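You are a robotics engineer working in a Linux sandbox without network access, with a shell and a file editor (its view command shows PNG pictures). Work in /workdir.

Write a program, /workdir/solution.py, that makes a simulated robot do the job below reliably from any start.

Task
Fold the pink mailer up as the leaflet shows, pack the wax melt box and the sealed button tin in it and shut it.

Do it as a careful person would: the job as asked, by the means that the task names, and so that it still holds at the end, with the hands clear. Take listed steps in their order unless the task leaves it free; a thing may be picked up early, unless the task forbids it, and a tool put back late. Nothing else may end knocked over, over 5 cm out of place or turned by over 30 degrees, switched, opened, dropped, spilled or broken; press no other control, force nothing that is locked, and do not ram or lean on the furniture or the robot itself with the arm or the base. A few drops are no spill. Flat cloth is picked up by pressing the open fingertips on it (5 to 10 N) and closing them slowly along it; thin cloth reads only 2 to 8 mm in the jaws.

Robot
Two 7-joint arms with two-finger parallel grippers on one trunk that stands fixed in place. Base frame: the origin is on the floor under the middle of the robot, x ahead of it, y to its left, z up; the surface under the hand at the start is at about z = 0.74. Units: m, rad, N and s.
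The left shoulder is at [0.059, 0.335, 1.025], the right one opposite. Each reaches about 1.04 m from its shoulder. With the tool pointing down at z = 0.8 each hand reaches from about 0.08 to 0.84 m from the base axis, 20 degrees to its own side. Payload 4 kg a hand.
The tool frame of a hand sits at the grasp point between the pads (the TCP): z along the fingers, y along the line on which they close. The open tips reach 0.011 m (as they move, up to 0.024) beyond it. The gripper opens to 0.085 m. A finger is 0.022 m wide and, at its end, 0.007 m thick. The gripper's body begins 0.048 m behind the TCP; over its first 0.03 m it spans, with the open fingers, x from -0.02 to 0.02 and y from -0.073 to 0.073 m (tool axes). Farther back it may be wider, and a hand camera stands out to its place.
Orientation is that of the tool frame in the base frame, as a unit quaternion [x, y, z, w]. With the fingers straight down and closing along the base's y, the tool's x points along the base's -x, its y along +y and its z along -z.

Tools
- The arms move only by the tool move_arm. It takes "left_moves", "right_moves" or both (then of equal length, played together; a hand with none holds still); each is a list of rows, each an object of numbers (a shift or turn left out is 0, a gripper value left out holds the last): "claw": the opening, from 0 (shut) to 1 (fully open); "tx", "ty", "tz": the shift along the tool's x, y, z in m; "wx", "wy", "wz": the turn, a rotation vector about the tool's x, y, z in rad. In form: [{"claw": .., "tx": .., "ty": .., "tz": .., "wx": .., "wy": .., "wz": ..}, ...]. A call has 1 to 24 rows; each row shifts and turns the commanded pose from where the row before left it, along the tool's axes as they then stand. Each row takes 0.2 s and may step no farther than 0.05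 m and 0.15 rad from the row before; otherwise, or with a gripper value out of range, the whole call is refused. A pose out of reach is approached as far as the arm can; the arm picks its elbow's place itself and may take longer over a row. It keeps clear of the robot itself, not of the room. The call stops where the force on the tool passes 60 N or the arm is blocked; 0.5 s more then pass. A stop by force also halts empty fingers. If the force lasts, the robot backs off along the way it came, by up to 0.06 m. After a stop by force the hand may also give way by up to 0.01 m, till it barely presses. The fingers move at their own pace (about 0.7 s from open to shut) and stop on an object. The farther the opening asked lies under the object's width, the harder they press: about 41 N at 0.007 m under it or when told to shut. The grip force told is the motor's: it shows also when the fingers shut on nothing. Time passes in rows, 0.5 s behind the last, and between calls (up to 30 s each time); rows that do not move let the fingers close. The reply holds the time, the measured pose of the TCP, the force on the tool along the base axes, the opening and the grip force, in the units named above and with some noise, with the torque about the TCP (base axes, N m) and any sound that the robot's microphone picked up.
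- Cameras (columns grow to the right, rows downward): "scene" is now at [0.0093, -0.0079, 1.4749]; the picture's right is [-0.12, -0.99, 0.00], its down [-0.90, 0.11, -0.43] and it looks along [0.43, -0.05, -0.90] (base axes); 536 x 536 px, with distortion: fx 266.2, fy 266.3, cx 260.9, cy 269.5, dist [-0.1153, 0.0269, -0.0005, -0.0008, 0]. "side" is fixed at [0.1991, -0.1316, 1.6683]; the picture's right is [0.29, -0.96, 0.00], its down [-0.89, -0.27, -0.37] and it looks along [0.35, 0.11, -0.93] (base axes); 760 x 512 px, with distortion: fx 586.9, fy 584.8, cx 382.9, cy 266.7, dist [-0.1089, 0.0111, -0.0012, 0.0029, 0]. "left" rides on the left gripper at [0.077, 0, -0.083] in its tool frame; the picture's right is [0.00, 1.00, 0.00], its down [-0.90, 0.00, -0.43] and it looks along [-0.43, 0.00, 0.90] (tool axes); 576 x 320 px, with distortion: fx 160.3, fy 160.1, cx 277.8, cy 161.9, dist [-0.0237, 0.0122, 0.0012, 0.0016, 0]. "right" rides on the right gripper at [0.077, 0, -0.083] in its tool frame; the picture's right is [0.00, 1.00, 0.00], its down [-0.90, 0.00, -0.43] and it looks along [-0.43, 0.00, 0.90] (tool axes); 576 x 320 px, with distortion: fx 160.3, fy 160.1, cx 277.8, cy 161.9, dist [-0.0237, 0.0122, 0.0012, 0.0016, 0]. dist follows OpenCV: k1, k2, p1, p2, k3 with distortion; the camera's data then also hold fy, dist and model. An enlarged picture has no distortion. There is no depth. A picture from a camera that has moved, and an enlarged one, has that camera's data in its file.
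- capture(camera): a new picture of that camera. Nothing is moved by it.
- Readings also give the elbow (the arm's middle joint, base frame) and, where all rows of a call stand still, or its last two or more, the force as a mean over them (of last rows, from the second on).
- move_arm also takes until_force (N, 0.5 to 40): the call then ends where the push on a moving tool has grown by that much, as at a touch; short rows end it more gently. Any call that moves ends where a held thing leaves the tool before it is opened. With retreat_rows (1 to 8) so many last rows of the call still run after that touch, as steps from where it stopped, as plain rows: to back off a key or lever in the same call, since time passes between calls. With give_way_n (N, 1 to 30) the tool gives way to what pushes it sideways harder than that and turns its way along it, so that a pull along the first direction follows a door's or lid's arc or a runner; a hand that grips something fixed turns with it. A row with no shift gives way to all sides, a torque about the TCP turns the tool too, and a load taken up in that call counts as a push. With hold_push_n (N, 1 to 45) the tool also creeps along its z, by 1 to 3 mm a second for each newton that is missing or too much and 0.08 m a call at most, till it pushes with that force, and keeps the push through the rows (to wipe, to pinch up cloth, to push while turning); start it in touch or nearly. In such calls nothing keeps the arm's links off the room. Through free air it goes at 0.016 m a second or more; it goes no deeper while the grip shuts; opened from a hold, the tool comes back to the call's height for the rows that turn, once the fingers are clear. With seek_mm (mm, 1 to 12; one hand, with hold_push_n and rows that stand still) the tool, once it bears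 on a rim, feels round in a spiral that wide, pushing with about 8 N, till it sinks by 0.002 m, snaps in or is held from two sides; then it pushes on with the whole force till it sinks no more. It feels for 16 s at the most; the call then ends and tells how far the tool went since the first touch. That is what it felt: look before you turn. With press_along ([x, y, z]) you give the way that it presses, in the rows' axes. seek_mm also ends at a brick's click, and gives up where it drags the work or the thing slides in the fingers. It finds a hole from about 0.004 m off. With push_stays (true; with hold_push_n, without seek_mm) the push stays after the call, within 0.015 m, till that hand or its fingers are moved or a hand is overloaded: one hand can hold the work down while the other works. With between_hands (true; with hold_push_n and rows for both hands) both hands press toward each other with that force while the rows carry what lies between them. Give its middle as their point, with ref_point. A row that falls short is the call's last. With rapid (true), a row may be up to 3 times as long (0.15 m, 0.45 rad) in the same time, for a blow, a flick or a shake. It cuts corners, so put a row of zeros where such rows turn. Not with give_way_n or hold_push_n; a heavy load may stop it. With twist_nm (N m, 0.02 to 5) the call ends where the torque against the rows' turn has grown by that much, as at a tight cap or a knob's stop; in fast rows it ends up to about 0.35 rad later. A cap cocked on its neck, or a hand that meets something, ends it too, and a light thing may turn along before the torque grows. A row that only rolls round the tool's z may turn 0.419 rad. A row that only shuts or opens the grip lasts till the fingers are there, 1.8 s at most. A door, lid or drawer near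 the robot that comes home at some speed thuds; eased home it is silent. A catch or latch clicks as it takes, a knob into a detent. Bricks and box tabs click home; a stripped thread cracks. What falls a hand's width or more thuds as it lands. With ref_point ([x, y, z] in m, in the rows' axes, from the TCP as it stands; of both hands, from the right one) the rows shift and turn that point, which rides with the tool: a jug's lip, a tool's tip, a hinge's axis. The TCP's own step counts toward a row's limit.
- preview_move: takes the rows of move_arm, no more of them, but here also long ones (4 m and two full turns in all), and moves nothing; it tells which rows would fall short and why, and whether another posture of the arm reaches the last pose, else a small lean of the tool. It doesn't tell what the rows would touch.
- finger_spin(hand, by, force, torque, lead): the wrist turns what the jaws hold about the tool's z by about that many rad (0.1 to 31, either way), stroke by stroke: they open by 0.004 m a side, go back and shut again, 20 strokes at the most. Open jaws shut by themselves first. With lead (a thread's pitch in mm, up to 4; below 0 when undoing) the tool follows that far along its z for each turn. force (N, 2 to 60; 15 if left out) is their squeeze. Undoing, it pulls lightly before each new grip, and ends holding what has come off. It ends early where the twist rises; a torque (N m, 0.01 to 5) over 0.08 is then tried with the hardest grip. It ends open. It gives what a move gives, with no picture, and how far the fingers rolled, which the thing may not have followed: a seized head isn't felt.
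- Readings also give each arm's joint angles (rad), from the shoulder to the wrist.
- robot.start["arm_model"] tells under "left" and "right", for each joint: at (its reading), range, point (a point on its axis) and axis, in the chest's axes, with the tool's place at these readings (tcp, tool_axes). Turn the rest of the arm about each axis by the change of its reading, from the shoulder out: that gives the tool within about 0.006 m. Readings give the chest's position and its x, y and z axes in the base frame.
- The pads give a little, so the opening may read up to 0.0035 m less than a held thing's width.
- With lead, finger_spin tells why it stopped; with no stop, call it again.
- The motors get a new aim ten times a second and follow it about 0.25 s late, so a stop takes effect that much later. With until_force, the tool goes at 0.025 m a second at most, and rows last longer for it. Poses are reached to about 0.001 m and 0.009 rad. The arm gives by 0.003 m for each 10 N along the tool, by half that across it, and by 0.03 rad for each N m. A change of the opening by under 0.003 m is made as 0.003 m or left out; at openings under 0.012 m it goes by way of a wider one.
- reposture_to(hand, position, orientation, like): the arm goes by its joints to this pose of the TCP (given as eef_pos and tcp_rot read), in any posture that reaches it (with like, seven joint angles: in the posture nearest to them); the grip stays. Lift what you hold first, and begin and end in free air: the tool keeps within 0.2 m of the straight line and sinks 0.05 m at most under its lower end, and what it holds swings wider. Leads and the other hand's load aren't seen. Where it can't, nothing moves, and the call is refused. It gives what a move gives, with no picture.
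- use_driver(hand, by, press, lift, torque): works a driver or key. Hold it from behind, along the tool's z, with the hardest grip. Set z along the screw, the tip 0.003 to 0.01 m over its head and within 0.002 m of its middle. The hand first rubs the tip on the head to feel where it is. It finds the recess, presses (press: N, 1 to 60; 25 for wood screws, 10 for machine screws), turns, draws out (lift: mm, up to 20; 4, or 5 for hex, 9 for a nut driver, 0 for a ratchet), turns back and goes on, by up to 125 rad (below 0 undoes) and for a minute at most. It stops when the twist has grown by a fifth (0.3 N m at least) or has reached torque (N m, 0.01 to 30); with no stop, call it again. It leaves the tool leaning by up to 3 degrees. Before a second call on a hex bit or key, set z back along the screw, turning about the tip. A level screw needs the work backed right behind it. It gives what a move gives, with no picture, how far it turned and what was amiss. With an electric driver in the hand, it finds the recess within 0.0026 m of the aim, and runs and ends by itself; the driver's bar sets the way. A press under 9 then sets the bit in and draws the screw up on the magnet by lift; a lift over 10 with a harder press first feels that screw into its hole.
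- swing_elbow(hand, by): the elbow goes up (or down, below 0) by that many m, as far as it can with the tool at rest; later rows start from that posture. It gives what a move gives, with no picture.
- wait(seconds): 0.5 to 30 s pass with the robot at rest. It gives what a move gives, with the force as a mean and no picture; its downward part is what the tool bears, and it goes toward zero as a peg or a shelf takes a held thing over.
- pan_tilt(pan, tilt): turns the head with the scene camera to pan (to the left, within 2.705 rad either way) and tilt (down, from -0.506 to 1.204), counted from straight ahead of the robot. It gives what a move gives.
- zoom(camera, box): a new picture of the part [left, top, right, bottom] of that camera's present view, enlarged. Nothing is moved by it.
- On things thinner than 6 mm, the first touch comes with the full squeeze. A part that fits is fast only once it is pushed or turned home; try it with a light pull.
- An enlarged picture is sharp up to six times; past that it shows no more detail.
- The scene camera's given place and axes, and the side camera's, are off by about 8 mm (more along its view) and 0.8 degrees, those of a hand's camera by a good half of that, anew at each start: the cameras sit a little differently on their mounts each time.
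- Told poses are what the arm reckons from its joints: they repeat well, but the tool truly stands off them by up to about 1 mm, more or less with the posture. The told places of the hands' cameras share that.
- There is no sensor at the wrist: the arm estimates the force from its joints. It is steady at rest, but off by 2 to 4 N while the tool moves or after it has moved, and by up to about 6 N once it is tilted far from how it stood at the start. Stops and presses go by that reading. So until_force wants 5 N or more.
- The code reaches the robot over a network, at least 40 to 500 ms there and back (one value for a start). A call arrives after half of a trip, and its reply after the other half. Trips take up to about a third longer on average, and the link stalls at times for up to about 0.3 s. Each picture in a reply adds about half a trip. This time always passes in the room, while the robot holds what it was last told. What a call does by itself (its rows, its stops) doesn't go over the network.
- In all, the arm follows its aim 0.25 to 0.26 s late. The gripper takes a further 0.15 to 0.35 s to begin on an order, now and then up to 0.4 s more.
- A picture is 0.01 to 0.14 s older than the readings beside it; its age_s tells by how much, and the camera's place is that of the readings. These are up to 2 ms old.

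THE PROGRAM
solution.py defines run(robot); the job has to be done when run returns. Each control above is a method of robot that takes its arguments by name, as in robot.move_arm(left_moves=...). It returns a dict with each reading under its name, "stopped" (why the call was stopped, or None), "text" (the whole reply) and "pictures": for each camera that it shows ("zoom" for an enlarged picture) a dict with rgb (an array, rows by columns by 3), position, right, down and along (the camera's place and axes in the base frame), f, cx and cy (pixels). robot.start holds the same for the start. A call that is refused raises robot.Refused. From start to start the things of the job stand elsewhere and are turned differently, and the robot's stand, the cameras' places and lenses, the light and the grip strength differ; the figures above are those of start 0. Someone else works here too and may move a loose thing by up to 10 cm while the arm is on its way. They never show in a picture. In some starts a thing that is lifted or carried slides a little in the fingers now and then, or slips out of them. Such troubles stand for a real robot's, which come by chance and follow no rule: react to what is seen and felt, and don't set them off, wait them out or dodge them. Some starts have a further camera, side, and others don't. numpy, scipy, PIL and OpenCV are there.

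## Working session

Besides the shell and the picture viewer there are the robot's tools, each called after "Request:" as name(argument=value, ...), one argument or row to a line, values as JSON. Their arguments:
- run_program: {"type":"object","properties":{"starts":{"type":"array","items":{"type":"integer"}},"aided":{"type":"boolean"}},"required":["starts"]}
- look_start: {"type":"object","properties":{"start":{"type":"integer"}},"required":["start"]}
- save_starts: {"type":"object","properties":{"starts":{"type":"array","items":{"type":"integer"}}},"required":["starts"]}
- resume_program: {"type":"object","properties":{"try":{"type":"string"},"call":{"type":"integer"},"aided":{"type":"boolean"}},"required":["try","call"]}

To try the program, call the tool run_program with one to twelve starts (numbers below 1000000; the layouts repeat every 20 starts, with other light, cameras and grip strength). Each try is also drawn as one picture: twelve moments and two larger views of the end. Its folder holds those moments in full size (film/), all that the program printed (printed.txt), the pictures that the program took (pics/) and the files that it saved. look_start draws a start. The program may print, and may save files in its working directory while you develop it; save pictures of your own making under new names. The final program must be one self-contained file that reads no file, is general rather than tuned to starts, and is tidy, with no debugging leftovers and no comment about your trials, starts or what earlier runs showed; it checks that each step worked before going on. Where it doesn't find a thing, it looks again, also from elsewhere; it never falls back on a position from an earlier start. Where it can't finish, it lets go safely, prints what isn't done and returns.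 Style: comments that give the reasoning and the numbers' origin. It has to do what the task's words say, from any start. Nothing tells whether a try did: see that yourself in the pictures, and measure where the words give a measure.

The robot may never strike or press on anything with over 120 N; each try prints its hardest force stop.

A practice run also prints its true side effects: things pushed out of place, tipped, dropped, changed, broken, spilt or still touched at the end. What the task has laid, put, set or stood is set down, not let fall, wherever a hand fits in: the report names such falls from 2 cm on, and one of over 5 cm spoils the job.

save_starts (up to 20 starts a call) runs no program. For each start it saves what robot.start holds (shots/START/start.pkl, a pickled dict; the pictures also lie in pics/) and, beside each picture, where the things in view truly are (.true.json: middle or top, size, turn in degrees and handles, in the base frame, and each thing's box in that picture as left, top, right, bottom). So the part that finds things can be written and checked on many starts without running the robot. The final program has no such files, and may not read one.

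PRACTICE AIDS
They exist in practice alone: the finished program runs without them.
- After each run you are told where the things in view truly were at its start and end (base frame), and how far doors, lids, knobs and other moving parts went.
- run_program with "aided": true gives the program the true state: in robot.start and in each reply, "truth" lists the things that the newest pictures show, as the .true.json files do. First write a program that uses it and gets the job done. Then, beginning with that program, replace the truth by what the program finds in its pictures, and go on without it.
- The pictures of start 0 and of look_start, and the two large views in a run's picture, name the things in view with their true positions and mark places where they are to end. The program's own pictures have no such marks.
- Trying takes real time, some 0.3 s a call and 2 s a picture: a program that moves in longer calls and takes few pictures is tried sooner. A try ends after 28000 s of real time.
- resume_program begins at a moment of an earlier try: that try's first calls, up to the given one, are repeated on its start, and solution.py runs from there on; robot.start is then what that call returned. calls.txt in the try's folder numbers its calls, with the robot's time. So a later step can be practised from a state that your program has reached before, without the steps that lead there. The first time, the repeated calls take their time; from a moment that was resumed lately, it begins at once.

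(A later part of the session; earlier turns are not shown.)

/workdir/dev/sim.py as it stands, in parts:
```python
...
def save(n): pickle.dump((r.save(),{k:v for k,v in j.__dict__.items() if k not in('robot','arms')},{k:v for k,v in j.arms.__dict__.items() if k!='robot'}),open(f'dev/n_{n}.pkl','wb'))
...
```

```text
truly, at the end (base frame, m): pink mailer middle [0.458, 0.002, 0.741], turned -89.0 degrees; wax melt box middle [0.457, 0.043, 0.751], turned 1.0 degrees; pink mailer inside top [0.462, 0.002, 0.743], turned -89.0 degrees; sealed button tin middle [0.457, -0.017, 0.751], turned -115.0 degrees; corrugated card layer middle [0.379, 0.512, 0.754], turned -90.0 degrees; ribbed drying rack middle [0.42, 0.512, 0.746], turned -90.0 degrees; blue daisy blotter middle [0.462, 0.512, 0.754], turned -90.0 degrees; brass v letter middle [0.54, -0.427, 0.754], turned -90.0 degrees; pink viola blotter middle [0.296, 0.512, 0.754], turned -90.0 degrees; brass k letter middle [0.54, -0.477, 0.754], turned -90.0 degrees; corrugated card layer middle [0.545, 0.512, 0.754], turned -90.0 degrees; brass diamond ornament middle [0.606, -0.427, 0.754], turned -90.0 degrees; brass e letter middle [0.606, -0.477, 0.754], turned -90.0 degrees; pink mailer left wall top middle [0.457, 0.092, 0.806], turned to 92.9 degrees (shut 90.0, open 0.0); pink mailer right wall top middle [0.459, -0.088, 0.806], turned to 92.9 degrees (shut 90.0, open 0.0); green type tray middle [0.625, -0.452, 0.744], turned -90.0 degrees
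truly, parts that move: pink mailer right inner wall turns from 90 (shut) to 0 (open) degrees: 0 at the start, -0.1 to 109.5 on the way, 86.4 at the end; pink mailer right wall top turns from 90 (shut) to 0 (open) degrees: 0 at the start, -0.1 to 99.5 on the way, 92.9 at the end; pink mailer right back ear turns from 90 (shut) to 0 (open) degrees: 0 at the start, -64.8 to 167.3 on the way, 89.5 at the end; pink mailer left inner wall turns from 90 (shut) to 0 (open) degrees: 0 at the start, 0 to 99.4 on the way, 86.4 at the end; pink mailer right outer wall turns from 90 (shut) to 0 (open) degrees: -0 at the start, -0.1 to 90.4 on the way, 89.6 at the end; pink mailer left wall top turns from 90 (shut) to 0 (open) degrees: 0 at the start, 0 to 99.1 on the way, 92.9 at the end; pink mailer right lid wing turns from 90 (shut) to 0 (open) degrees: 0 at the start, -5.6 to 172 on the way, 94.8 at the end; pink mailer left back ear turns from 90 (shut) to 0 (open) degrees: 0 at the start, -34.9 to 170.5 on the way, 89.5 at the end
The mailer is folded, packed and shut.

start 1049: the program ran to its end; ended at 854 s after 383 calls; force stops 0; side effects: none; picture: runs/059_start1049/film.png
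truly, at the start (base frame, m): pink mailer middle [0.468, -0.027, 0.741], turned 39.0 degrees; wax melt box middle [0.608, 0.234, 0.748], turned 159.0 degrees; pink mailer inside top [0.465, -0.024, 0.743], turned 39.0 degrees; sealed button tin middle [0.584, -0.243, 0.748], turned -40.0 degrees; pink mailer right lid wing middle [0.443, 0.17, 0.741], turned to 0.0 degrees (shut 90.0, open 0.0); pink mailer right back ear middle [0.503, 0.109, 0.741], turned to 0.0 degrees (shut 90.0, open 0.0); pink mailer left front ear middle [0.433, -0.163, 0.741], turned to -0.0 degrees (shut 90.0, open 0.0); pink mailer right wall top middle [0.593, 0.076, 0.741], turned to 0.0 degrees (shut 90.0, open 0.0); pink mailer right inner wall middle [0.621, 0.098, 0.741], turned to 0.0 degrees (shut 90.0, open 0.0); pink mailer right outer wall middle [0.566, 0.053, 0.741], turned to -0.0 degrees (shut 90.0, open 0.0); pink mailer front wall middle [0.522, -0.093, 0.741], turned to 0.0 degrees (shut 90.0, open 0.0); pink mailer lid middle [0.361, 0.103, 0.741], turned to -0.0 degrees (shut 90.0, open 0.0); pink mailer left outer wall middle [0.37, -0.107, 0.741], turned to -0.0 degrees (shut 90.0, open 0.0); pink mailer left wall top middle [0.343, -0.13, 0.741], turned to 0.0 degrees (shut 90.0, open 0.0); pink mailer back wall middle [0.414, 0.039, 0.741], turned to -0.0 degrees (shut 90.0, open 0.0); pink mailer tuck flap middle [0.311, 0.165, 0.741], turned to -0.0 degrees (shut 90.0, open 0.0)
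truly, at the end (base frame, m): pink mailer middle [0.451, 0.002, 0.741], turned -89.0 degrees; wax melt box middle [0.454, 0.045, 0.751], turned 1.0 degrees; pink mailer inside top [0.455, 0.002, 0.743], turned -89.0 degrees; sealed button tin middle [0.451, -0.017, 0.751], turned -33.0 degrees; corrugated card layer middle [0.379, 0.462, 0.754], turned -90.0 degrees; ribbed drying rack middle [0.42, 0.462, 0.746], turned -90.0 degrees; blue daisy blotter middle [0.462, 0.462, 0.754], turned -90.0 degrees; pink viola blotter middle [0.296, 0.462, 0.754], turned -90.0 degrees; corrugated card layer middle [0.545, 0.462, 0.754], turned -90.0 degrees; brass v letter middle [0.54, -0.477, 0.754], turned -90.0 degrees; brass k letter middle [0.54, -0.527, 0.754], turned -90.0 degrees; brass diamond ornament middle [0.606, -0.477, 0.754], turned -90.0 degrees; pink mailer left wall top middle [0.45, 0.092, 0.806], turned to 92.9 degrees (shut 90.0, open 0.0); pink mailer right wall top middle [0.453, -0.088, 0.806], turned to 92.8 degrees (shut 90.0, open 0.0); brass e letter middle [0.606, -0.527, 0.754], turned -90.0 degrees; brass wing nut middle [0.548, 0.598, 0.757], turned -90.0 degrees
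truly, parts that move: pink mailer right lid wing turns from 90 (shut) to 0 (open) degrees: 0 at the start, -6.1 to 172 on the way, 94.3 at the end; pink mailer right back ear turns from 90 (shut) to 0 (open) degrees: 0 at the start, -69.1 to 170.4 on the way, 89.5 at the end; pink mailer left front ear turns from 90 (shut) to 0 (open) degrees: -0 at the start, -4 to 172 on the way, 89.5 at the end; pink mailer right wall top turns from 90 (shut) to 0 (open) degrees: 0 at the start, -0.1 to 99.2 on the way, 92.8 at the end; pink mailer right inner wall turns from 90 (shut) to 0 (open) degrees: 0 at the start, 0 to 110.5 on the way, 86.5 at the end; pink mailer right outer wall turns from 90 (shut) to 0 (open) degrees: -0 at the start, -0 to 90.4 on the way, 89.6 at the end; pink mailer front wall turns from 90 (shut) to 0 (open) degrees: 0 at the start, -0.1 to 136.7 on the way, 89.2 at the end; pink mailer lid turns from 90 (shut) to 0 (open) degrees: -0 at the start, -58.1 to 91.4 on the way, 91.4 at the end
The mailer is folded, packed and shut.

start 1150: the program ran to its end; ended at 704 s after 319 calls; force stops 0; side effects: none; picture: runs/059_start1150/film.png
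truly, at the start (base frame, m): pink mailer middle [0.393, 0.003, 0.741], turned -94.0 degrees; wax melt box middle [0.561, 0.257, 0.748], turned 96.0 degrees; pink mailer inside top [0.397, 0.003, 0.743], turned -94.0 degrees; sealed button tin middle [0.651, -0.192, 0.748], turned -8.0 degrees; pink mailer left wall top middle [0.403, 0.164, 0.741], turned to 0.0 degrees (shut 90.0, open 0.0); pink mailer left outer wall middle [0.401, 0.129, 0.741], turned to -0.0 degrees (shut 90.0, open 0.0); pink mailer left inner wall middle [0.406, 0.2, 0.741], turned to 0.0 degrees (shut 90.0, open 0.0); pink mailer left back ear middle [0.484, 0.11, 0.741], turned to 0.0 degrees (shut 90.0, open 0.0); pink mailer right back ear middle [0.469, -0.115, 0.741], turned to 0.0 degrees (shut 90.0, open 0.0); pink mailer right outer wall middle [0.385, -0.123, 0.741], turned to -0.0 degrees (shut 90.0, open 0.0); pink mailer right wall top middle [0.383, -0.159, 0.741], turned to 0.0 degrees (shut 90.0, open 0.0); pink mailer right inner wall middle [0.381, -0.194, 0.741], turned to 0.0 degrees (shut 90.0, open 0.0); pink mailer left front ear middle [0.317, 0.121, 0.741], turned to -0.0 degrees (shut 90.0, open 0.0); pink mailer right lid wing middle [0.554, -0.113, 0.741], turned to 0.0 degrees (shut 90.0, open 0.0); pink mailer left lid wing middle [0.568, 0.098, 0.741], turned to 0.0 degrees (shut 90.0, open 0.0); pink mailer right front ear middle [0.303, -0.105, 0.741], turned to -0.0 degrees (shut 90.0, open 0.0)
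truly, at the end (base frame, m): pink mailer middle [0.455, 0.0, 0.741], turned -90.0 degrees; wax melt box middle [0.455, 0.041, 0.751], turned 1.0 degrees; pink mailer inside top [0.459, 0.0, 0.743], turned -90.0 degrees; sealed button tin middle [0.455, -0.017, 0.751], turned 9.0 degrees; pink viola blotter middle [0.346, 0.462, 0.754], turned -90.0 degrees; corrugated card layer middle [0.429, 0.462, 0.754], turned -90.0 degrees; ribbed drying rack middle [0.47, 0.462, 0.746], turned -90.0 degrees; blue daisy blotter middle [0.512, 0.462, 0.754], turned -90.0 degrees; corrugated card layer middle [0.595, 0.462, 0.754], turned -90.0 degrees; brass v letter middle [0.59, -0.477, 0.754], turned -90.0 degrees; pink mailer left wall top middle [0.455, 0.09, 0.806], turned to 91.7 degrees (shut 90.0, open 0.0); pink mailer right wall top middle [0.455, -0.09, 0.806], turned to 93.0 degrees (shut 90.0, open 0.0); brass k letter middle [0.59, -0.527, 0.754], turned -90.0 degrees; pink mailer right front ear middle [0.425, -0.09, 0.773], turned to 89.5 degrees (shut 90.0, open 0.0); pink mailer left front ear middle [0.425, 0.09, 0.773], turned to 89.5 degrees (shut 90.0, open 0.0); pink mailer right outer wall middle [0.455, -0.094, 0.774], turned to 89.6 degrees (shut 90.0, open 0.0)
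truly, parts that move: pink mailer left wall top turns from 90 (shut) to 0 (open) degrees: 0 at the start, 0 to 99.5 on the way, 91.7 at the end; pink mailer left outer wall turns from 90 (shut) to 0 (open) degrees: -0 at the start, -0.2 to 90.4 on the way, 89.6 at the end; pink mailer left inner wall turns from 90 (shut) to 0 (open) degrees: 0 at the start, 0 to 100.4 on the way, 87.7 at the end; pink mailer left back ear turns from 90 (shut) to 0 (open) degrees: 0 at the start, -42.1 to 168.5 on the way, 89.5 at the end; pink mailer right back ear turns from 90 (shut) to 0 (open) degrees: 0 at the start, -75.1 to 168.8 on the way, 89.5 at the end; pink mailer right outer wall turns from 90 (shut) to 0 (open) degrees: -0 at the start, -0 to 90.4 on the way, 89.6 at the end; pink mailer right wall top turns from 90 (shut) to 0 (open) degrees: 0 at the start, 0 to 99.5 on the way, 93 at the end; pink mailer right inner wall turns from 90 (shut) to 0 (open) degrees: 0 at the start, 0 to 101.5 on the way, 86.4 at the end
The mailer is folded, packed and shut.

start 1251: the program ran to its end; ended at 746 s after 338 calls; force stops 0; side effects: none; picture: runs/059_start1251/film.png
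truly, at the start (base frame, m): pink mailer middle [0.416, 0.026, 0.741], turned -70.0 degrees; wax melt box middle [0.667, 0.277, 0.748], turned 98.0 degrees; pink mailer inside top [0.42, 0.028, 0.743], turned -70.0 degrees; sealed button tin middle [0.635, -0.232, 0.748], turned -180.0 degrees; pink mailer right inner wall middle [0.482, -0.159, 0.741], turned to 0.0 degrees (shut 90.0, open 0.0); pink mailer right wall top middle [0.47, -0.126, 0.741], turned to 0.0 degrees (shut 90.0, open 0.0); pink mailer left lid wing middle [0.539, 0.183, 0.741], turned to 0.0 degrees (shut 90.0, open 0.0); pink mailer right outer wall middle [0.458, -0.092, 0.741], turned to -0.0 degrees (shut 90.0, open 0.0); pink mailer left back ear middle [0.457, 0.161, 0.741], turned to 0.0 degrees (shut 90.0, open 0.0); pink mailer right back ear middle [0.533, -0.052, 0.741], turned to 0.0 degrees (shut 90.0, open 0.0); pink mailer lid middle [0.575, 0.083, 0.741], turned to -0.0 degrees (shut 90.0, open 0.0); pink mailer right front ear middle [0.375, -0.108, 0.741], turned to -0.0 degrees (shut 90.0, open 0.0); pink mailer back wall middle [0.496, 0.055, 0.741], turned to -0.0 degrees (shut 90.0, open 0.0); pink mailer left outer wall middle [0.374, 0.145, 0.741], turned to -0.0 degrees (shut 90.0, open 0.0); pink mailer left wall top middle [0.362, 0.179, 0.741], turned to 0.0 degrees (shut 90.0, open 0.0); pink mailer right lid wing middle [0.61, -0.017, 0.741], turned to 0.0 degrees (shut 90.0, open 0.0)
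truly, at the end (base frame, m): pink mailer middle [0.453, 0.001, 0.741], turned -90.0 degrees; wax melt box middle [0.454, 0.041, 0.751], turned 0.0 degrees; pink mailer inside top [0.457, 0.001, 0.743], turned -90.0 degrees; pink viola blotter middle [0.346, 0.462, 0.754], turned -90.0 degrees; corrugated card layer middle [0.429, 0.462, 0.754], turned -90.0 degrees; ribbed drying rack middle [0.471, 0.462, 0.746], turned -90.0 degrees; blue daisy blotter middle [0.512, 0.462, 0.754], turned -90.0 degrees; corrugated card layer middle [0.595, 0.462, 0.754], turned -90.0 degrees; brass v letter middle [0.59, -0.477, 0.754], turned -90.0 degrees; pink mailer left wall top middle [0.454, 0.091, 0.806], turned to 92.3 degrees (shut 90.0, open 0.0); pink mailer right wall top middle [0.453, -0.09, 0.806], turned to 91.8 degrees (shut 90.0, open 0.0); brass k letter middle [0.59, -0.527, 0.754], turned -90.0 degrees; pink mailer left front ear middle [0.424, 0.091, 0.773], turned to 89.5 degrees (shut 90.0, open 0.0); pink mailer left outer wall middle [0.454, 0.094, 0.774], turned to 89.6 degrees (shut 90.0, open 0.0); pink mailer right front ear middle [0.423, -0.089, 0.773], turned to 89.5 degrees (shut 90.0, open 0.0); pink mailer right outer wall middle [0.453, -0.093, 0.774], turned to 89.6 degrees (shut 90.0, open 0.0)
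truly, parts that move: pink mailer right inner wall turns from 90 (shut) to 0 (open) degrees: 0 at the start, 0 to 109.7 on the way, 87.5 at the end; pink mailer right wall top turns from 90 (shut) to 0 (open) degrees: 0 at the start, 0 to 99.4 on the way, 91.8 at the end; pink mailer left lid wing turns from 90 (shut) to 0 (open) degrees: 0 at the start, 0 to 172 on the way, 90.6 at the end; pink mailer right outer wall turns from 90 (shut) to 0 (open) degrees: -0 at the start, -0 to 90.4 on the way, 89.6 at the end; pink mailer left back ear turns from 90 (shut) to 0 (open) degrees: 0 at the start, -41.3 to 169.4 on the way, 89.5 at the end; pink mailer right back ear turns from 90 (shut) to 0 (open) degrees: 0 at the start, -73.9 to 169.2 on the way, 89.5 at the end; pink mailer lid turns from 90 (shut) to 0 (open) degrees: -0 at the start, -60 to 91.4 on the way, 91.4 at the end; pink mailer right front ear turns from 90 (shut) to 0 (open) degrees: -0 at the start, -4.6 to 167.9 on the way, 89.5 at the end
pack the wax melt box: the wax melt box has been moved
The mailer is folded, packed and shut.
```

```bash
cd /workdir; ls runs/059_start847/pics | grep png | tail -24 | tr '\n' ' '; python3 - <<'E'
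from PIL import Image, ImageDraw
import glob
f=sorted(glob.glob('/workdir/runs/059_start847/pics/*.png'))
z=[x for x in f if 'zoom' in x]; r=[x for x in f if 'right' in x]
W=Image.new('RGB',(1728,980))
for i,x in enumerate(r[-5:][:3]):
    im=Image.open(x); ImageDraw.Draw(im).text((5,5),x[-13:]); W.paste(im,(576*i,0))
    zz=[y for y in z if y<x][-1]; im=Image.open(zz); im=im.resize((576,int(576*im.height/im.width))); W.paste(im,(576*i,325))
W.save('/workdir/dev/v.png')
E
```

```text
076_zoom.png 082_zoom.png 083_left.png 085_right.png 104_zoom.png 105_left.png 111_zoom.png 112_left.png 140_zoom.png 141_right.png 156_zoom.png 157_right.png 171_zoom.png 172_left.png 186_zoom.png 187_right.png 201_zoom.png 202_left.png 215_zoom.png 216_right.png 229_zoom.png 230_left.png 244_zoom.png 245_right.png 
```

```bash
cd /workdir; python3 - <<'E'
from PIL import Image, ImageDraw
p='/workdir/runs/059_start847/pics/'
W=Image.new('RGB',(1728,980))
for i,(a,b) in enumerate((('141_right','140_zoom'),('157_right','156_zoom'),('245_right','244_zoom'))):
    im=Image.open(p+a+'.png'); W.paste(im,(576*i,0))
    im=Image.open(p+b+'.png'); im=im.resize((576,int(576*im.height/im.width))); W.paste(im,(576*i,325))
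W.crop((0,0,1728,800)).save('/workdir/dev/v.png')
E
```

```text
(no output)
```

View /workdir/dev/v.png

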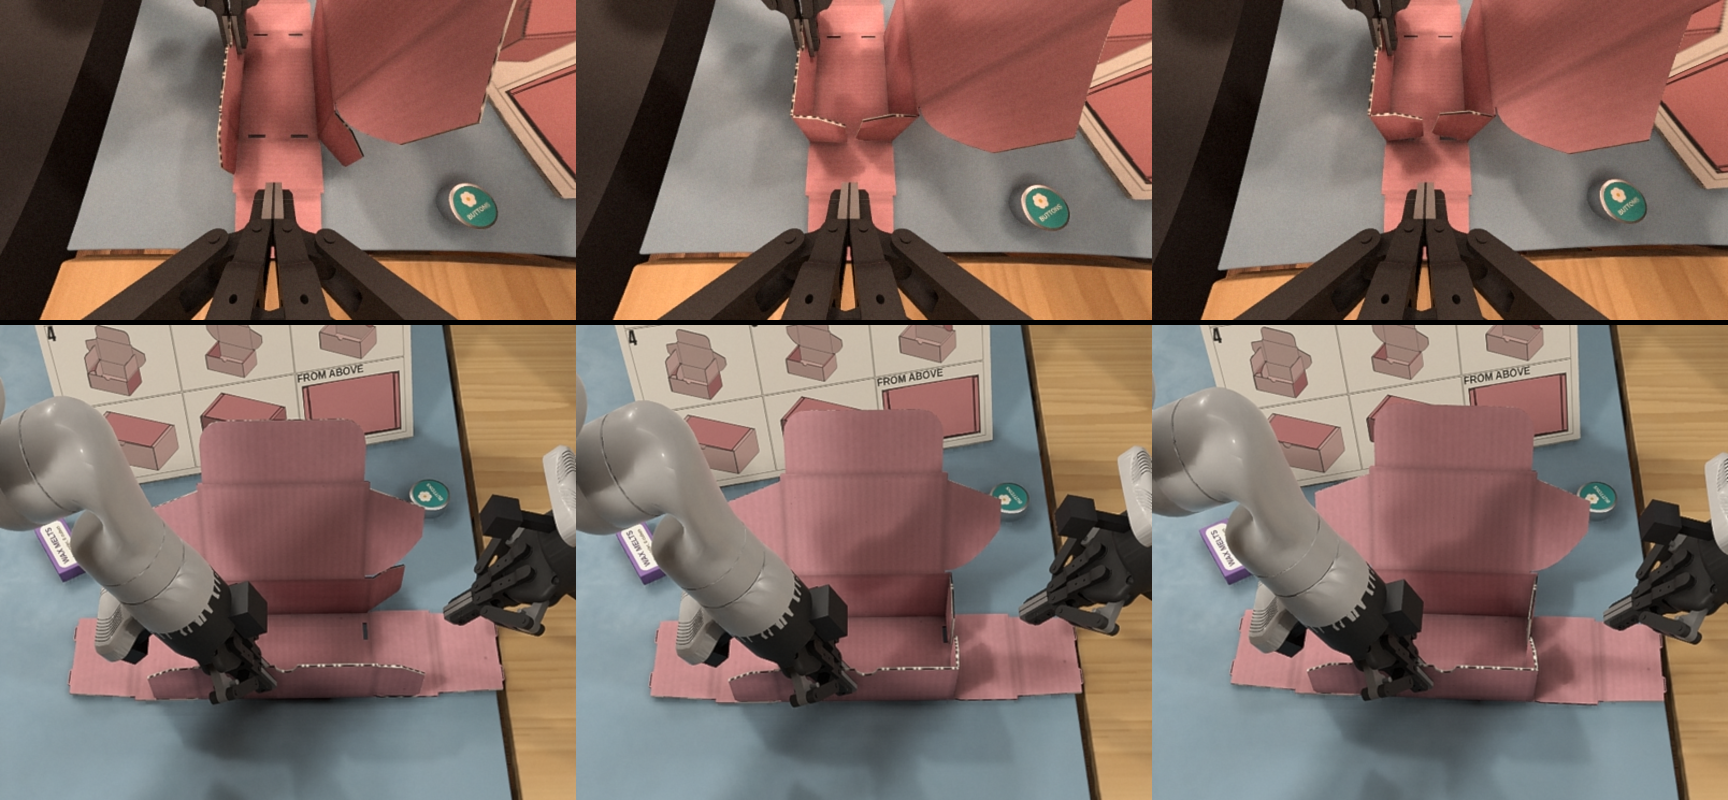

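```bash
cd /workdir; cat src/c_vis.py
```

```text
# ---------------------------------------------------------------- seeing

def sample(image, pixels):
    """Values of an image at an array of (column, row) positions; 0 outside it."""
    flat = np.asarray(pixels, np.float32).reshape(-1, 2)
    count = len(flat)
    grid = np.pad(flat, ((0, 1024 - count % 1024), (0, 0))).reshape(-1, 1024, 2)
    values = cv2.remap(np.asarray(image, np.float32), grid[..., 0], grid[..., 1], cv2.INTER_LINEAR)
    return values.ravel()[:count].reshape(np.shape(pixels)[:-1])


def fill(image, outline, value=1):
    cv2.fillPoly(image, [np.round(np.multiply(outline, 16)).astype(np.int32)], value, shift=4)


def disc(radius):
    return cv2.getStructuringElement(cv2.MORPH_ELLIPSE, (2 * radius + 1,) * 2)


RIMS = [along_outline(panel[3], 5) for panel in PANELS.values()]
RIM_PANEL = np.concatenate([np.full(len(rim[0]), i) for i, rim in enumerate(RIMS)])
RIM_POINTS, RIM_DIRECTIONS = (np.vstack(part) for part in zip(*RIMS))
# Corners and points between them, since the lenses bend straight edges.
OUTLINES = [np.linspace(panel[3], np.roll(panel[3], -1, 0), 3, endpoint=False, axis=1).reshape(-1, 2)
            for panel in PANELS.values()]


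def folded(points, panels, place, folds):
    """Points of the flat blank, each on the panel of that index, in the base frame."""
    matrices = (frame(place) @ np.array(list(panel_frames(folds).values())))[panels]
    return np.einsum('nij,nj->ni', matrices[:, :3, :3], points) + matrices[:, :3, 3]


class View:
    """A picture, sorted by colour, with the means to project into it."""

    def __init__(self, picture, error, limbs=()):
        self.error = error  # the camera's offset on its mount: a shift and a turn, in its own axes
        self.origin = np.multiply(picture['position'], 1000)
        self.axes = np.array([picture['right'], picture['down'], picture['along']])
        self.focal = np.array([picture['f'], picture.get('fy', picture['f'])])
        self.centre = np.array([picture['cx'], picture['cy']]) - .5
        self.lens = picture.get('dist', np.zeros(5))
        # Ratios to green stay the same in light and shade. Measured logarithms, as (red, blue): table
        # (-0.125, 0.055), card (0.31, 0), wax box (0.22, 0.35), tin (under -0.4, 0), wood (over 0.1, under -0.25).
        rgb = cv2.GaussianBlur(picture['rgb'].astype(np.float32), (0, 0), .8) + 4
        red, blue = np.log(rgb[..., 0] / rgb[..., 1]), np.log(rgb[..., 2] / rgb[..., 1])
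        lit, glaring = rgb.max(-1) > 55, rgb.max(-1) > 252
        # A camera's colour cast, up to 0.08, is read off the table.
        bluish = lit & ~glaring & (np.abs(red + .125) < .09) & (np.abs(blue - .055) < .1) & (blue - red > .1)
        if bluish.mean() > .02:
            red -= (np.median(red[bluish]) + .125) * ~glaring
            blue -= (np.median(blue[bluish]) - .055) * ~glaring
        # Black fingers and white arms take on the colour of the light, so whatever they may cover is left out.
        hidden = np.zeros(red.shape, np.uint8)
        for point, radius in limbs:
            depth = (point - self.origin) @ self.axes[2]
            if depth > 2 * radius:
                cv2.circle(hidden, tuple(map(int, self.project(point))), int(radius * self.focal[0] / depth), 1, -1)
        clear = lit & (hidden == 0)
        self.red = red
        self.card = clear & (red > np.where(glaring, .08, .14)) & (np.abs(blue) < .14)
        self.table = lit & (red < -.05) & (red > -.28) & (blue > -.03) & (blue < .2)
        # Glare pales the tin's label to (-0.2, -0.04), which is still greener than the table.
        self.colours = {'teal': lit & ((red < -.33) & (blue < .2) | (red < -.16) & (blue < -.015)),
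                        'purple': (rgb.max(-1) > 25) & (red > .03) & (blue > np.where(lit, .15, .25)),
                        'pale': clear & (rgb.min(-1) > 100) & (red > -.05) & (blue > -.14) & ~self.card}
        # +1 on card, -1 on what is surely not card, 0 where one can't tell.
        self.vote = self.card.astype(np.float32) - (self.table | clear & ~self.card & ((red < .14) | (blue < -.25)))

    def project(self, points):
        local = ((points - self.origin) @ self.axes.T - self.error[:3]) @ rot(*self.error[3:])
        x, y = np.moveaxis(np.clip(local[..., :2] / np.maximum(local[..., 2:], 1), -3, 3), -1, 0)
        k1, k2, p1, p2, _ = self.lens
        r2 = x * x + y * y
        gain = 1 + k1 * r2 + k2 * r2 * r2
        return np.stack([x * gain + 2 * p1 * x * y + p2 * (r2 + 2 * x * x),
                         y * gain + p1 * (r2 + 2 * y * y) + 2 * p2 * x * y], -1) * self.focal + self.centre

    def silhouette(self, place, folds):
        """The pixels that the model covers."""
        image = np.zeros(self.red.shape, np.uint8)
        for outline, matrix in zip(OUTLINES, panel_frames(folds).values()):
            for z in (0, CARD):
                fill(image, self.project(apply(frame(place) @ matrix, at_height(outline, z))))
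        return image

    def agreement(self, place, folds):
        """Card less background inside the model's silhouette, in square mm at the mailer."""
        pixel = np.linalg.norm(frame(place)[:3, 3] - self.origin) / self.focal[0]
        return float((self.silhouette(place, folds) * self.vote).sum()) * pixel ** 2

    def edges(self, place, folds, reach):
        """Rim points on the model's silhouette, their panels, the card's edge next to each, its normal."""
        low, high = at_height(RIM_POINTS, 0), at_height(RIM_POINTS, CARD)
        pixels, upper, ahead = (self.project(folded(points, RIM_PANEL, place, folds))
                                for points in (low, high, low + at_height(RIM_DIRECTIONS, 0)))
        normals = (ahead - pixels)[:, ::-1] * (1, -1)
        normals /= np.maximum(np.linalg.norm(normals, axis=1, keepdims=True), 1e-6)
        model = self.silhouette(place, folds)
        normals[sample(model, pixels + 3 * normals) > sample(model, pixels - 3 * normals)] *= -1
        outer = (((upper - pixels) * normals).sum(1) > 0)[:, None]
        points, pixels = np.where(outer, high, low), np.where(outer, upper, pixels)
        on_rim = ((sample(model, pixels + 2 * normals) + sample(model, pixels + 5 * normals) < .1)
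                  & (sample(model, pixels - 2 * normals) > .9))
        # The edge is where the colour is half way between card 3 pixels inside and table 3 outside.
        steps = np.arange(-reach - 3, reach + 3.1, .5)
        line = pixels[:, None] + steps[:, None] * normals[:, None]
        red = sample(self.red, line)
        half = (red[:, :-13] + red[:, 13:]) / 2
        before, after = red[:, 6:-7] - half, red[:, 7:-6] - half
        is_edge = ((sample(self.card, line)[:, :-13] > .9) & (sample(self.table, line)[:, 13:] > .9)
                   & (before > 0) & (after <= 0))
        distance = np.where(is_edge, steps[6:-7] + .5 * before / np.maximum(before - after, 1e-6), 99)
        distance = distance[np.arange(len(distance)), np.abs(distance).argmin(1)]
        good = on_rim & (distance < 99)
        return points[good], RIM_PANEL[good], (pixels + distance[:, None] * normals)[good], normals[good]


def search_mailer(view, place, folds, reach, turn, inset=.12):
    """The place within reach and turn of the given one that lays most of the model on card, and that share."""
    points = panel_points(folds, 30, inset)
    best = (place, -1)
    for reach, turn, step in ((reach, turn, 20), (15, 6, 5)):  # coarse, then fine
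        centre = best[0]
        steps = np.arange(-reach, reach + 1, step)
        shifts = at_height(np.stack(np.meshgrid(steps, steps), -1).reshape(-1, 2), 0)
        for yaw in np.arange(-turn, turn + .1, step * .4):
            pixels = view.project(apply(frame(centre + (0, 0, yaw)), points) + shifts[:, None])
            scores = sample(view.vote, pixels).mean(1)
            if scores.max() > best[1]:
                best = (centre + (*shifts[scores.argmax(), :2], yaw), scores.max())
    return best


def scan_fold(views, place, folds, name, angles):
    """Of the angles at which a crease fits the pictures about equally well, the nearest to the expected one."""
    scores = np.array([sum(view.agreement(place, {**folds, name: angle}) for view in views) for angle in angles])
    # Leaving the expected angle has to be paid for, with 2 square mm a degree.
    return angles[(scores - 2 * np.abs(angles - folds.get(name, 0))).argmax()]


def fit_mailer(views, place, folds, loose=(), errors=()):
    """Fit the place, the loose creases and the cameras' errors to the card's edges.

    Returns the place, the folds and the number of edge points within 1.5 pixels of the model.
    """
    def unpack(x):
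        for error, values in zip(errors, x[3 + len(loose):].reshape(-1, 6)):
            error[:] = values
        return x[:3], {**folds, **dict(zip(loose, x[3:]))}

    def misses(x):
        model = unpack(x)
        return np.concatenate([((view.project(folded(points, panels, *model)) - pixels) * normals).sum(1)
                               for view, (points, panels, pixels, normals) in zip(views, edges)])

    def residuals(x):  # edges that lie far off weigh less
        miss = misses(x)
        return np.r_[miss / (1 + (3 * miss / reach) ** 2) ** .25, (x - expected) / doubt]

    x = np.concatenate([place, [folds.get(name, 0) for name in loose], *errors])
    expected = np.r_[x[:3 + len(loose)], np.zeros(6 * len(errors))]
    # The cameras' errors are of the size that the robot's description gives.
    doubt = np.array([10, 10, 5] + [5] * len(loose) + [5, 5, 5, .5, .5, .5] * len(errors))
    for reach in (12, 6, 3):  # how many pixels from the model an edge is looked for
        edges = [view.edges(*unpack(x), reach) for view in views]
        x = least_squares(residuals, x, x_scale='jac', max_nfev=12).x
    return *unpack(x), int((np.abs(misses(x)) < 1.5).sum())


class Item:
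    """A thing to be packed: its measured size, and the part of it that shows its colour."""
    HEIGHT = 17

    def __init__(self, name, colour, width, length):
        self.name, self.colour, self.width, self.length, self.place = name, colour, width, length, None
        self.is_round = width == length
        if self.is_round:  # the tin's label, 41 mm across, on its top
            self.corners = np.array([(20.5 * cos(a), 20.5 * sin(a), self.HEIGHT) for a in range(0, 360, 10)])
        else:
            self.corners = np.array([(x * length / 2, y * width / 2, z)
                                     for x in (-1, 1) for y in (-1, 1) for z in (0, self.HEIGHT)])

    def footprint(self, place):
        if self.is_round:
            return np.array([place[:2] + self.width / 2 * np.array([cos(a), sin(a)]) for a in range(0, 360, 30)])
        rim = along_outline(np.array([(-1, -1), (1, -1), (1, 1), (-1, 1)]) * (self.length / 2, self.width / 2), 9)[0]
        return apply(frame(place), at_height(rim, 0))[:, :2]

    def find(self, view, centre, reach, floor=0):
        """Its place (x, y, yaw) in the base frame within reach of the centre, or None."""
        cell = max(1, reach / 300)
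        steps = np.arange(-reach, reach, cell)
        grid = np.stack(np.meshgrid(steps + centre[0], steps + centre[1]), -1)
        top = TABLE + floor + self.HEIGHT
        # The picture is laid out on the plane of the item's top, where sizes are true.
        pixels = view.project(np.dstack([grid, np.full(grid.shape[:2], top)]))
        coloured, pale = (np.uint8(sample(view.colours[colour], pixels) > .5) for colour in (self.colour, 'pale'))
        masks = [cv2.morphologyEx(coloured, cv2.MORPH_CLOSE, disc(int(9 / cell)))]
        if not self.is_round:
            # From afar the thin frame round the wax box's white label is lost, so the label is taken in, too.
            labelled = coloured | pale & (cv2.distanceTransform(1 - coloured, cv2.DIST_L2, 3) < 45 / cell)
            masks.append(cv2.morphologyEx(cv2.morphologyEx(labelled, cv2.MORPH_CLOSE, disc(int(4 / cell))),
                                          cv2.MORPH_OPEN, disc(int(4 / cell))))
        directions = np.array([(cos(a), sin(a)) for a in range(0, 360, 15)])

        def extents(x):
            corners = apply(frame(x[:3]), self.corners + (0, 0, floor))
            rays = corners - view.origin
            seen = view.origin[:2] + rays[:, :2] * (top - view.origin[2]) / rays[:, 2:]
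            return (seen @ directions.T).max(0) + x[3]  # x[3]: blur makes the patch larger or smaller all round

        # A patch counts as the item if its outline fits the item's to within a pixel and 1.5 mm.
        best, least = None, 1
        contours = [contour for mask in masks
                    for contour in cv2.findContours(mask, cv2.RETR_EXTERNAL, cv2.CHAIN_APPROX_SIMPLE)[0]]
        for contour in contours:
            hull = cv2.convexHull(grid[contour[:, 0, 1], contour[:, 0, 0]].astype(np.float32))[:, 0]
            if cv2.contourArea(hull) < .3 * self.width * self.length:
                continue
            middle, (first, second), yaw = cv2.minAreaRect(hull)
            found = (hull @ directions.T).max(0)
            guess = [*middle, yaw + 90 * (first < second), 0]
            fit = least_squares(lambda x: np.r_[extents(x) - found, 1.5 * x[3]], guess)
            pixel = np.linalg.norm(view.origin - (*middle, top)) / view.focal[0]
            misfit = np.sqrt(np.mean(fit.fun ** 2)) / (1.5 + pixel)
            if misfit < least:
                best, least = fit.x[:3], misfit
        return best


class Room:
    """A map of the table: how far each point is from what stands on it, apart from the job's things."""
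    CELL = 4
    CORNER = np.array([100, -600])

    def __init__(self, view, own_points):
        x, y = np.meshgrid(np.arange(225) * self.CELL + self.CORNER[0], np.arange(300) * self.CELL + self.CORNER[1])
        bare = (sample(view.table, view.project(np.dstack([x, y, np.full(x.shape, TABLE)]))) > .5).astype(np.uint8)
        bare = cv2.morphologyEx(bare, cv2.MORPH_OPEN, disc(2))
        _, labels, stats, _ = cv2.connectedComponentsWithStats(bare)
        large = np.isin(labels, 1 + np.flatnonzero(stats[1:, cv2.CC_STAT_AREA] > 300))
        # The table's edges run along the base axes. The blank may hang over its front and right ones.
        self.front = x[0, (large.sum(0) > 15).argmax()]
        self.right = y[(large.sum(1) > 15).argmax(), 0]
        own = np.zeros_like(bare)
        for column, row in np.round(self.cells(own_points)).astype(int):
            cv2.circle(own, (column, row), 3, 1, -1)
        own = cv2.morphologyEx(own, cv2.MORPH_CLOSE, disc(14))
        free = large | (own > 0) | (x < self.front + 12) | (y < self.right + 12)
        free = cv2.morphologyEx(free.astype(np.uint8), cv2.MORPH_CLOSE, disc(2))
        self.distance = self.CELL * (cv2.distanceTransform(free, cv2.DIST_L2, 5)
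                                     - cv2.distanceTransform(1 - free, cv2.DIST_L2, 5))

    def cells(self, points):
        return (np.asarray(points)[..., :2] - self.CORNER) / self.CELL

    def clearance(self, points):
        return sample(self.distance, self.cells(points))

    def nearest_free(self, place, points, margin=85):
        """The nearest place, turned alike and at least margin behind the table's edge, where the points are clear."""
        steps = np.arange(-150, 151, 5)
        shifts = np.stack(np.meshgrid(steps, steps), -1).reshape(-1, 2)
        clear = self.clearance(apply(frame(place), points)[:, :2] + shifts[:, None]).min(1)
        lacking = np.maximum(0, 14 - clear) + np.maximum(0, self.front + margin - place[0] - shifts[:, 0])
        # Giving way toward the robot is preferred to giving way sideways.
        return place + (*shifts[(20 * lacking + np.hypot(shifts[:, 0], 2 * shifts[:, 1])).argmin()], 0)
```

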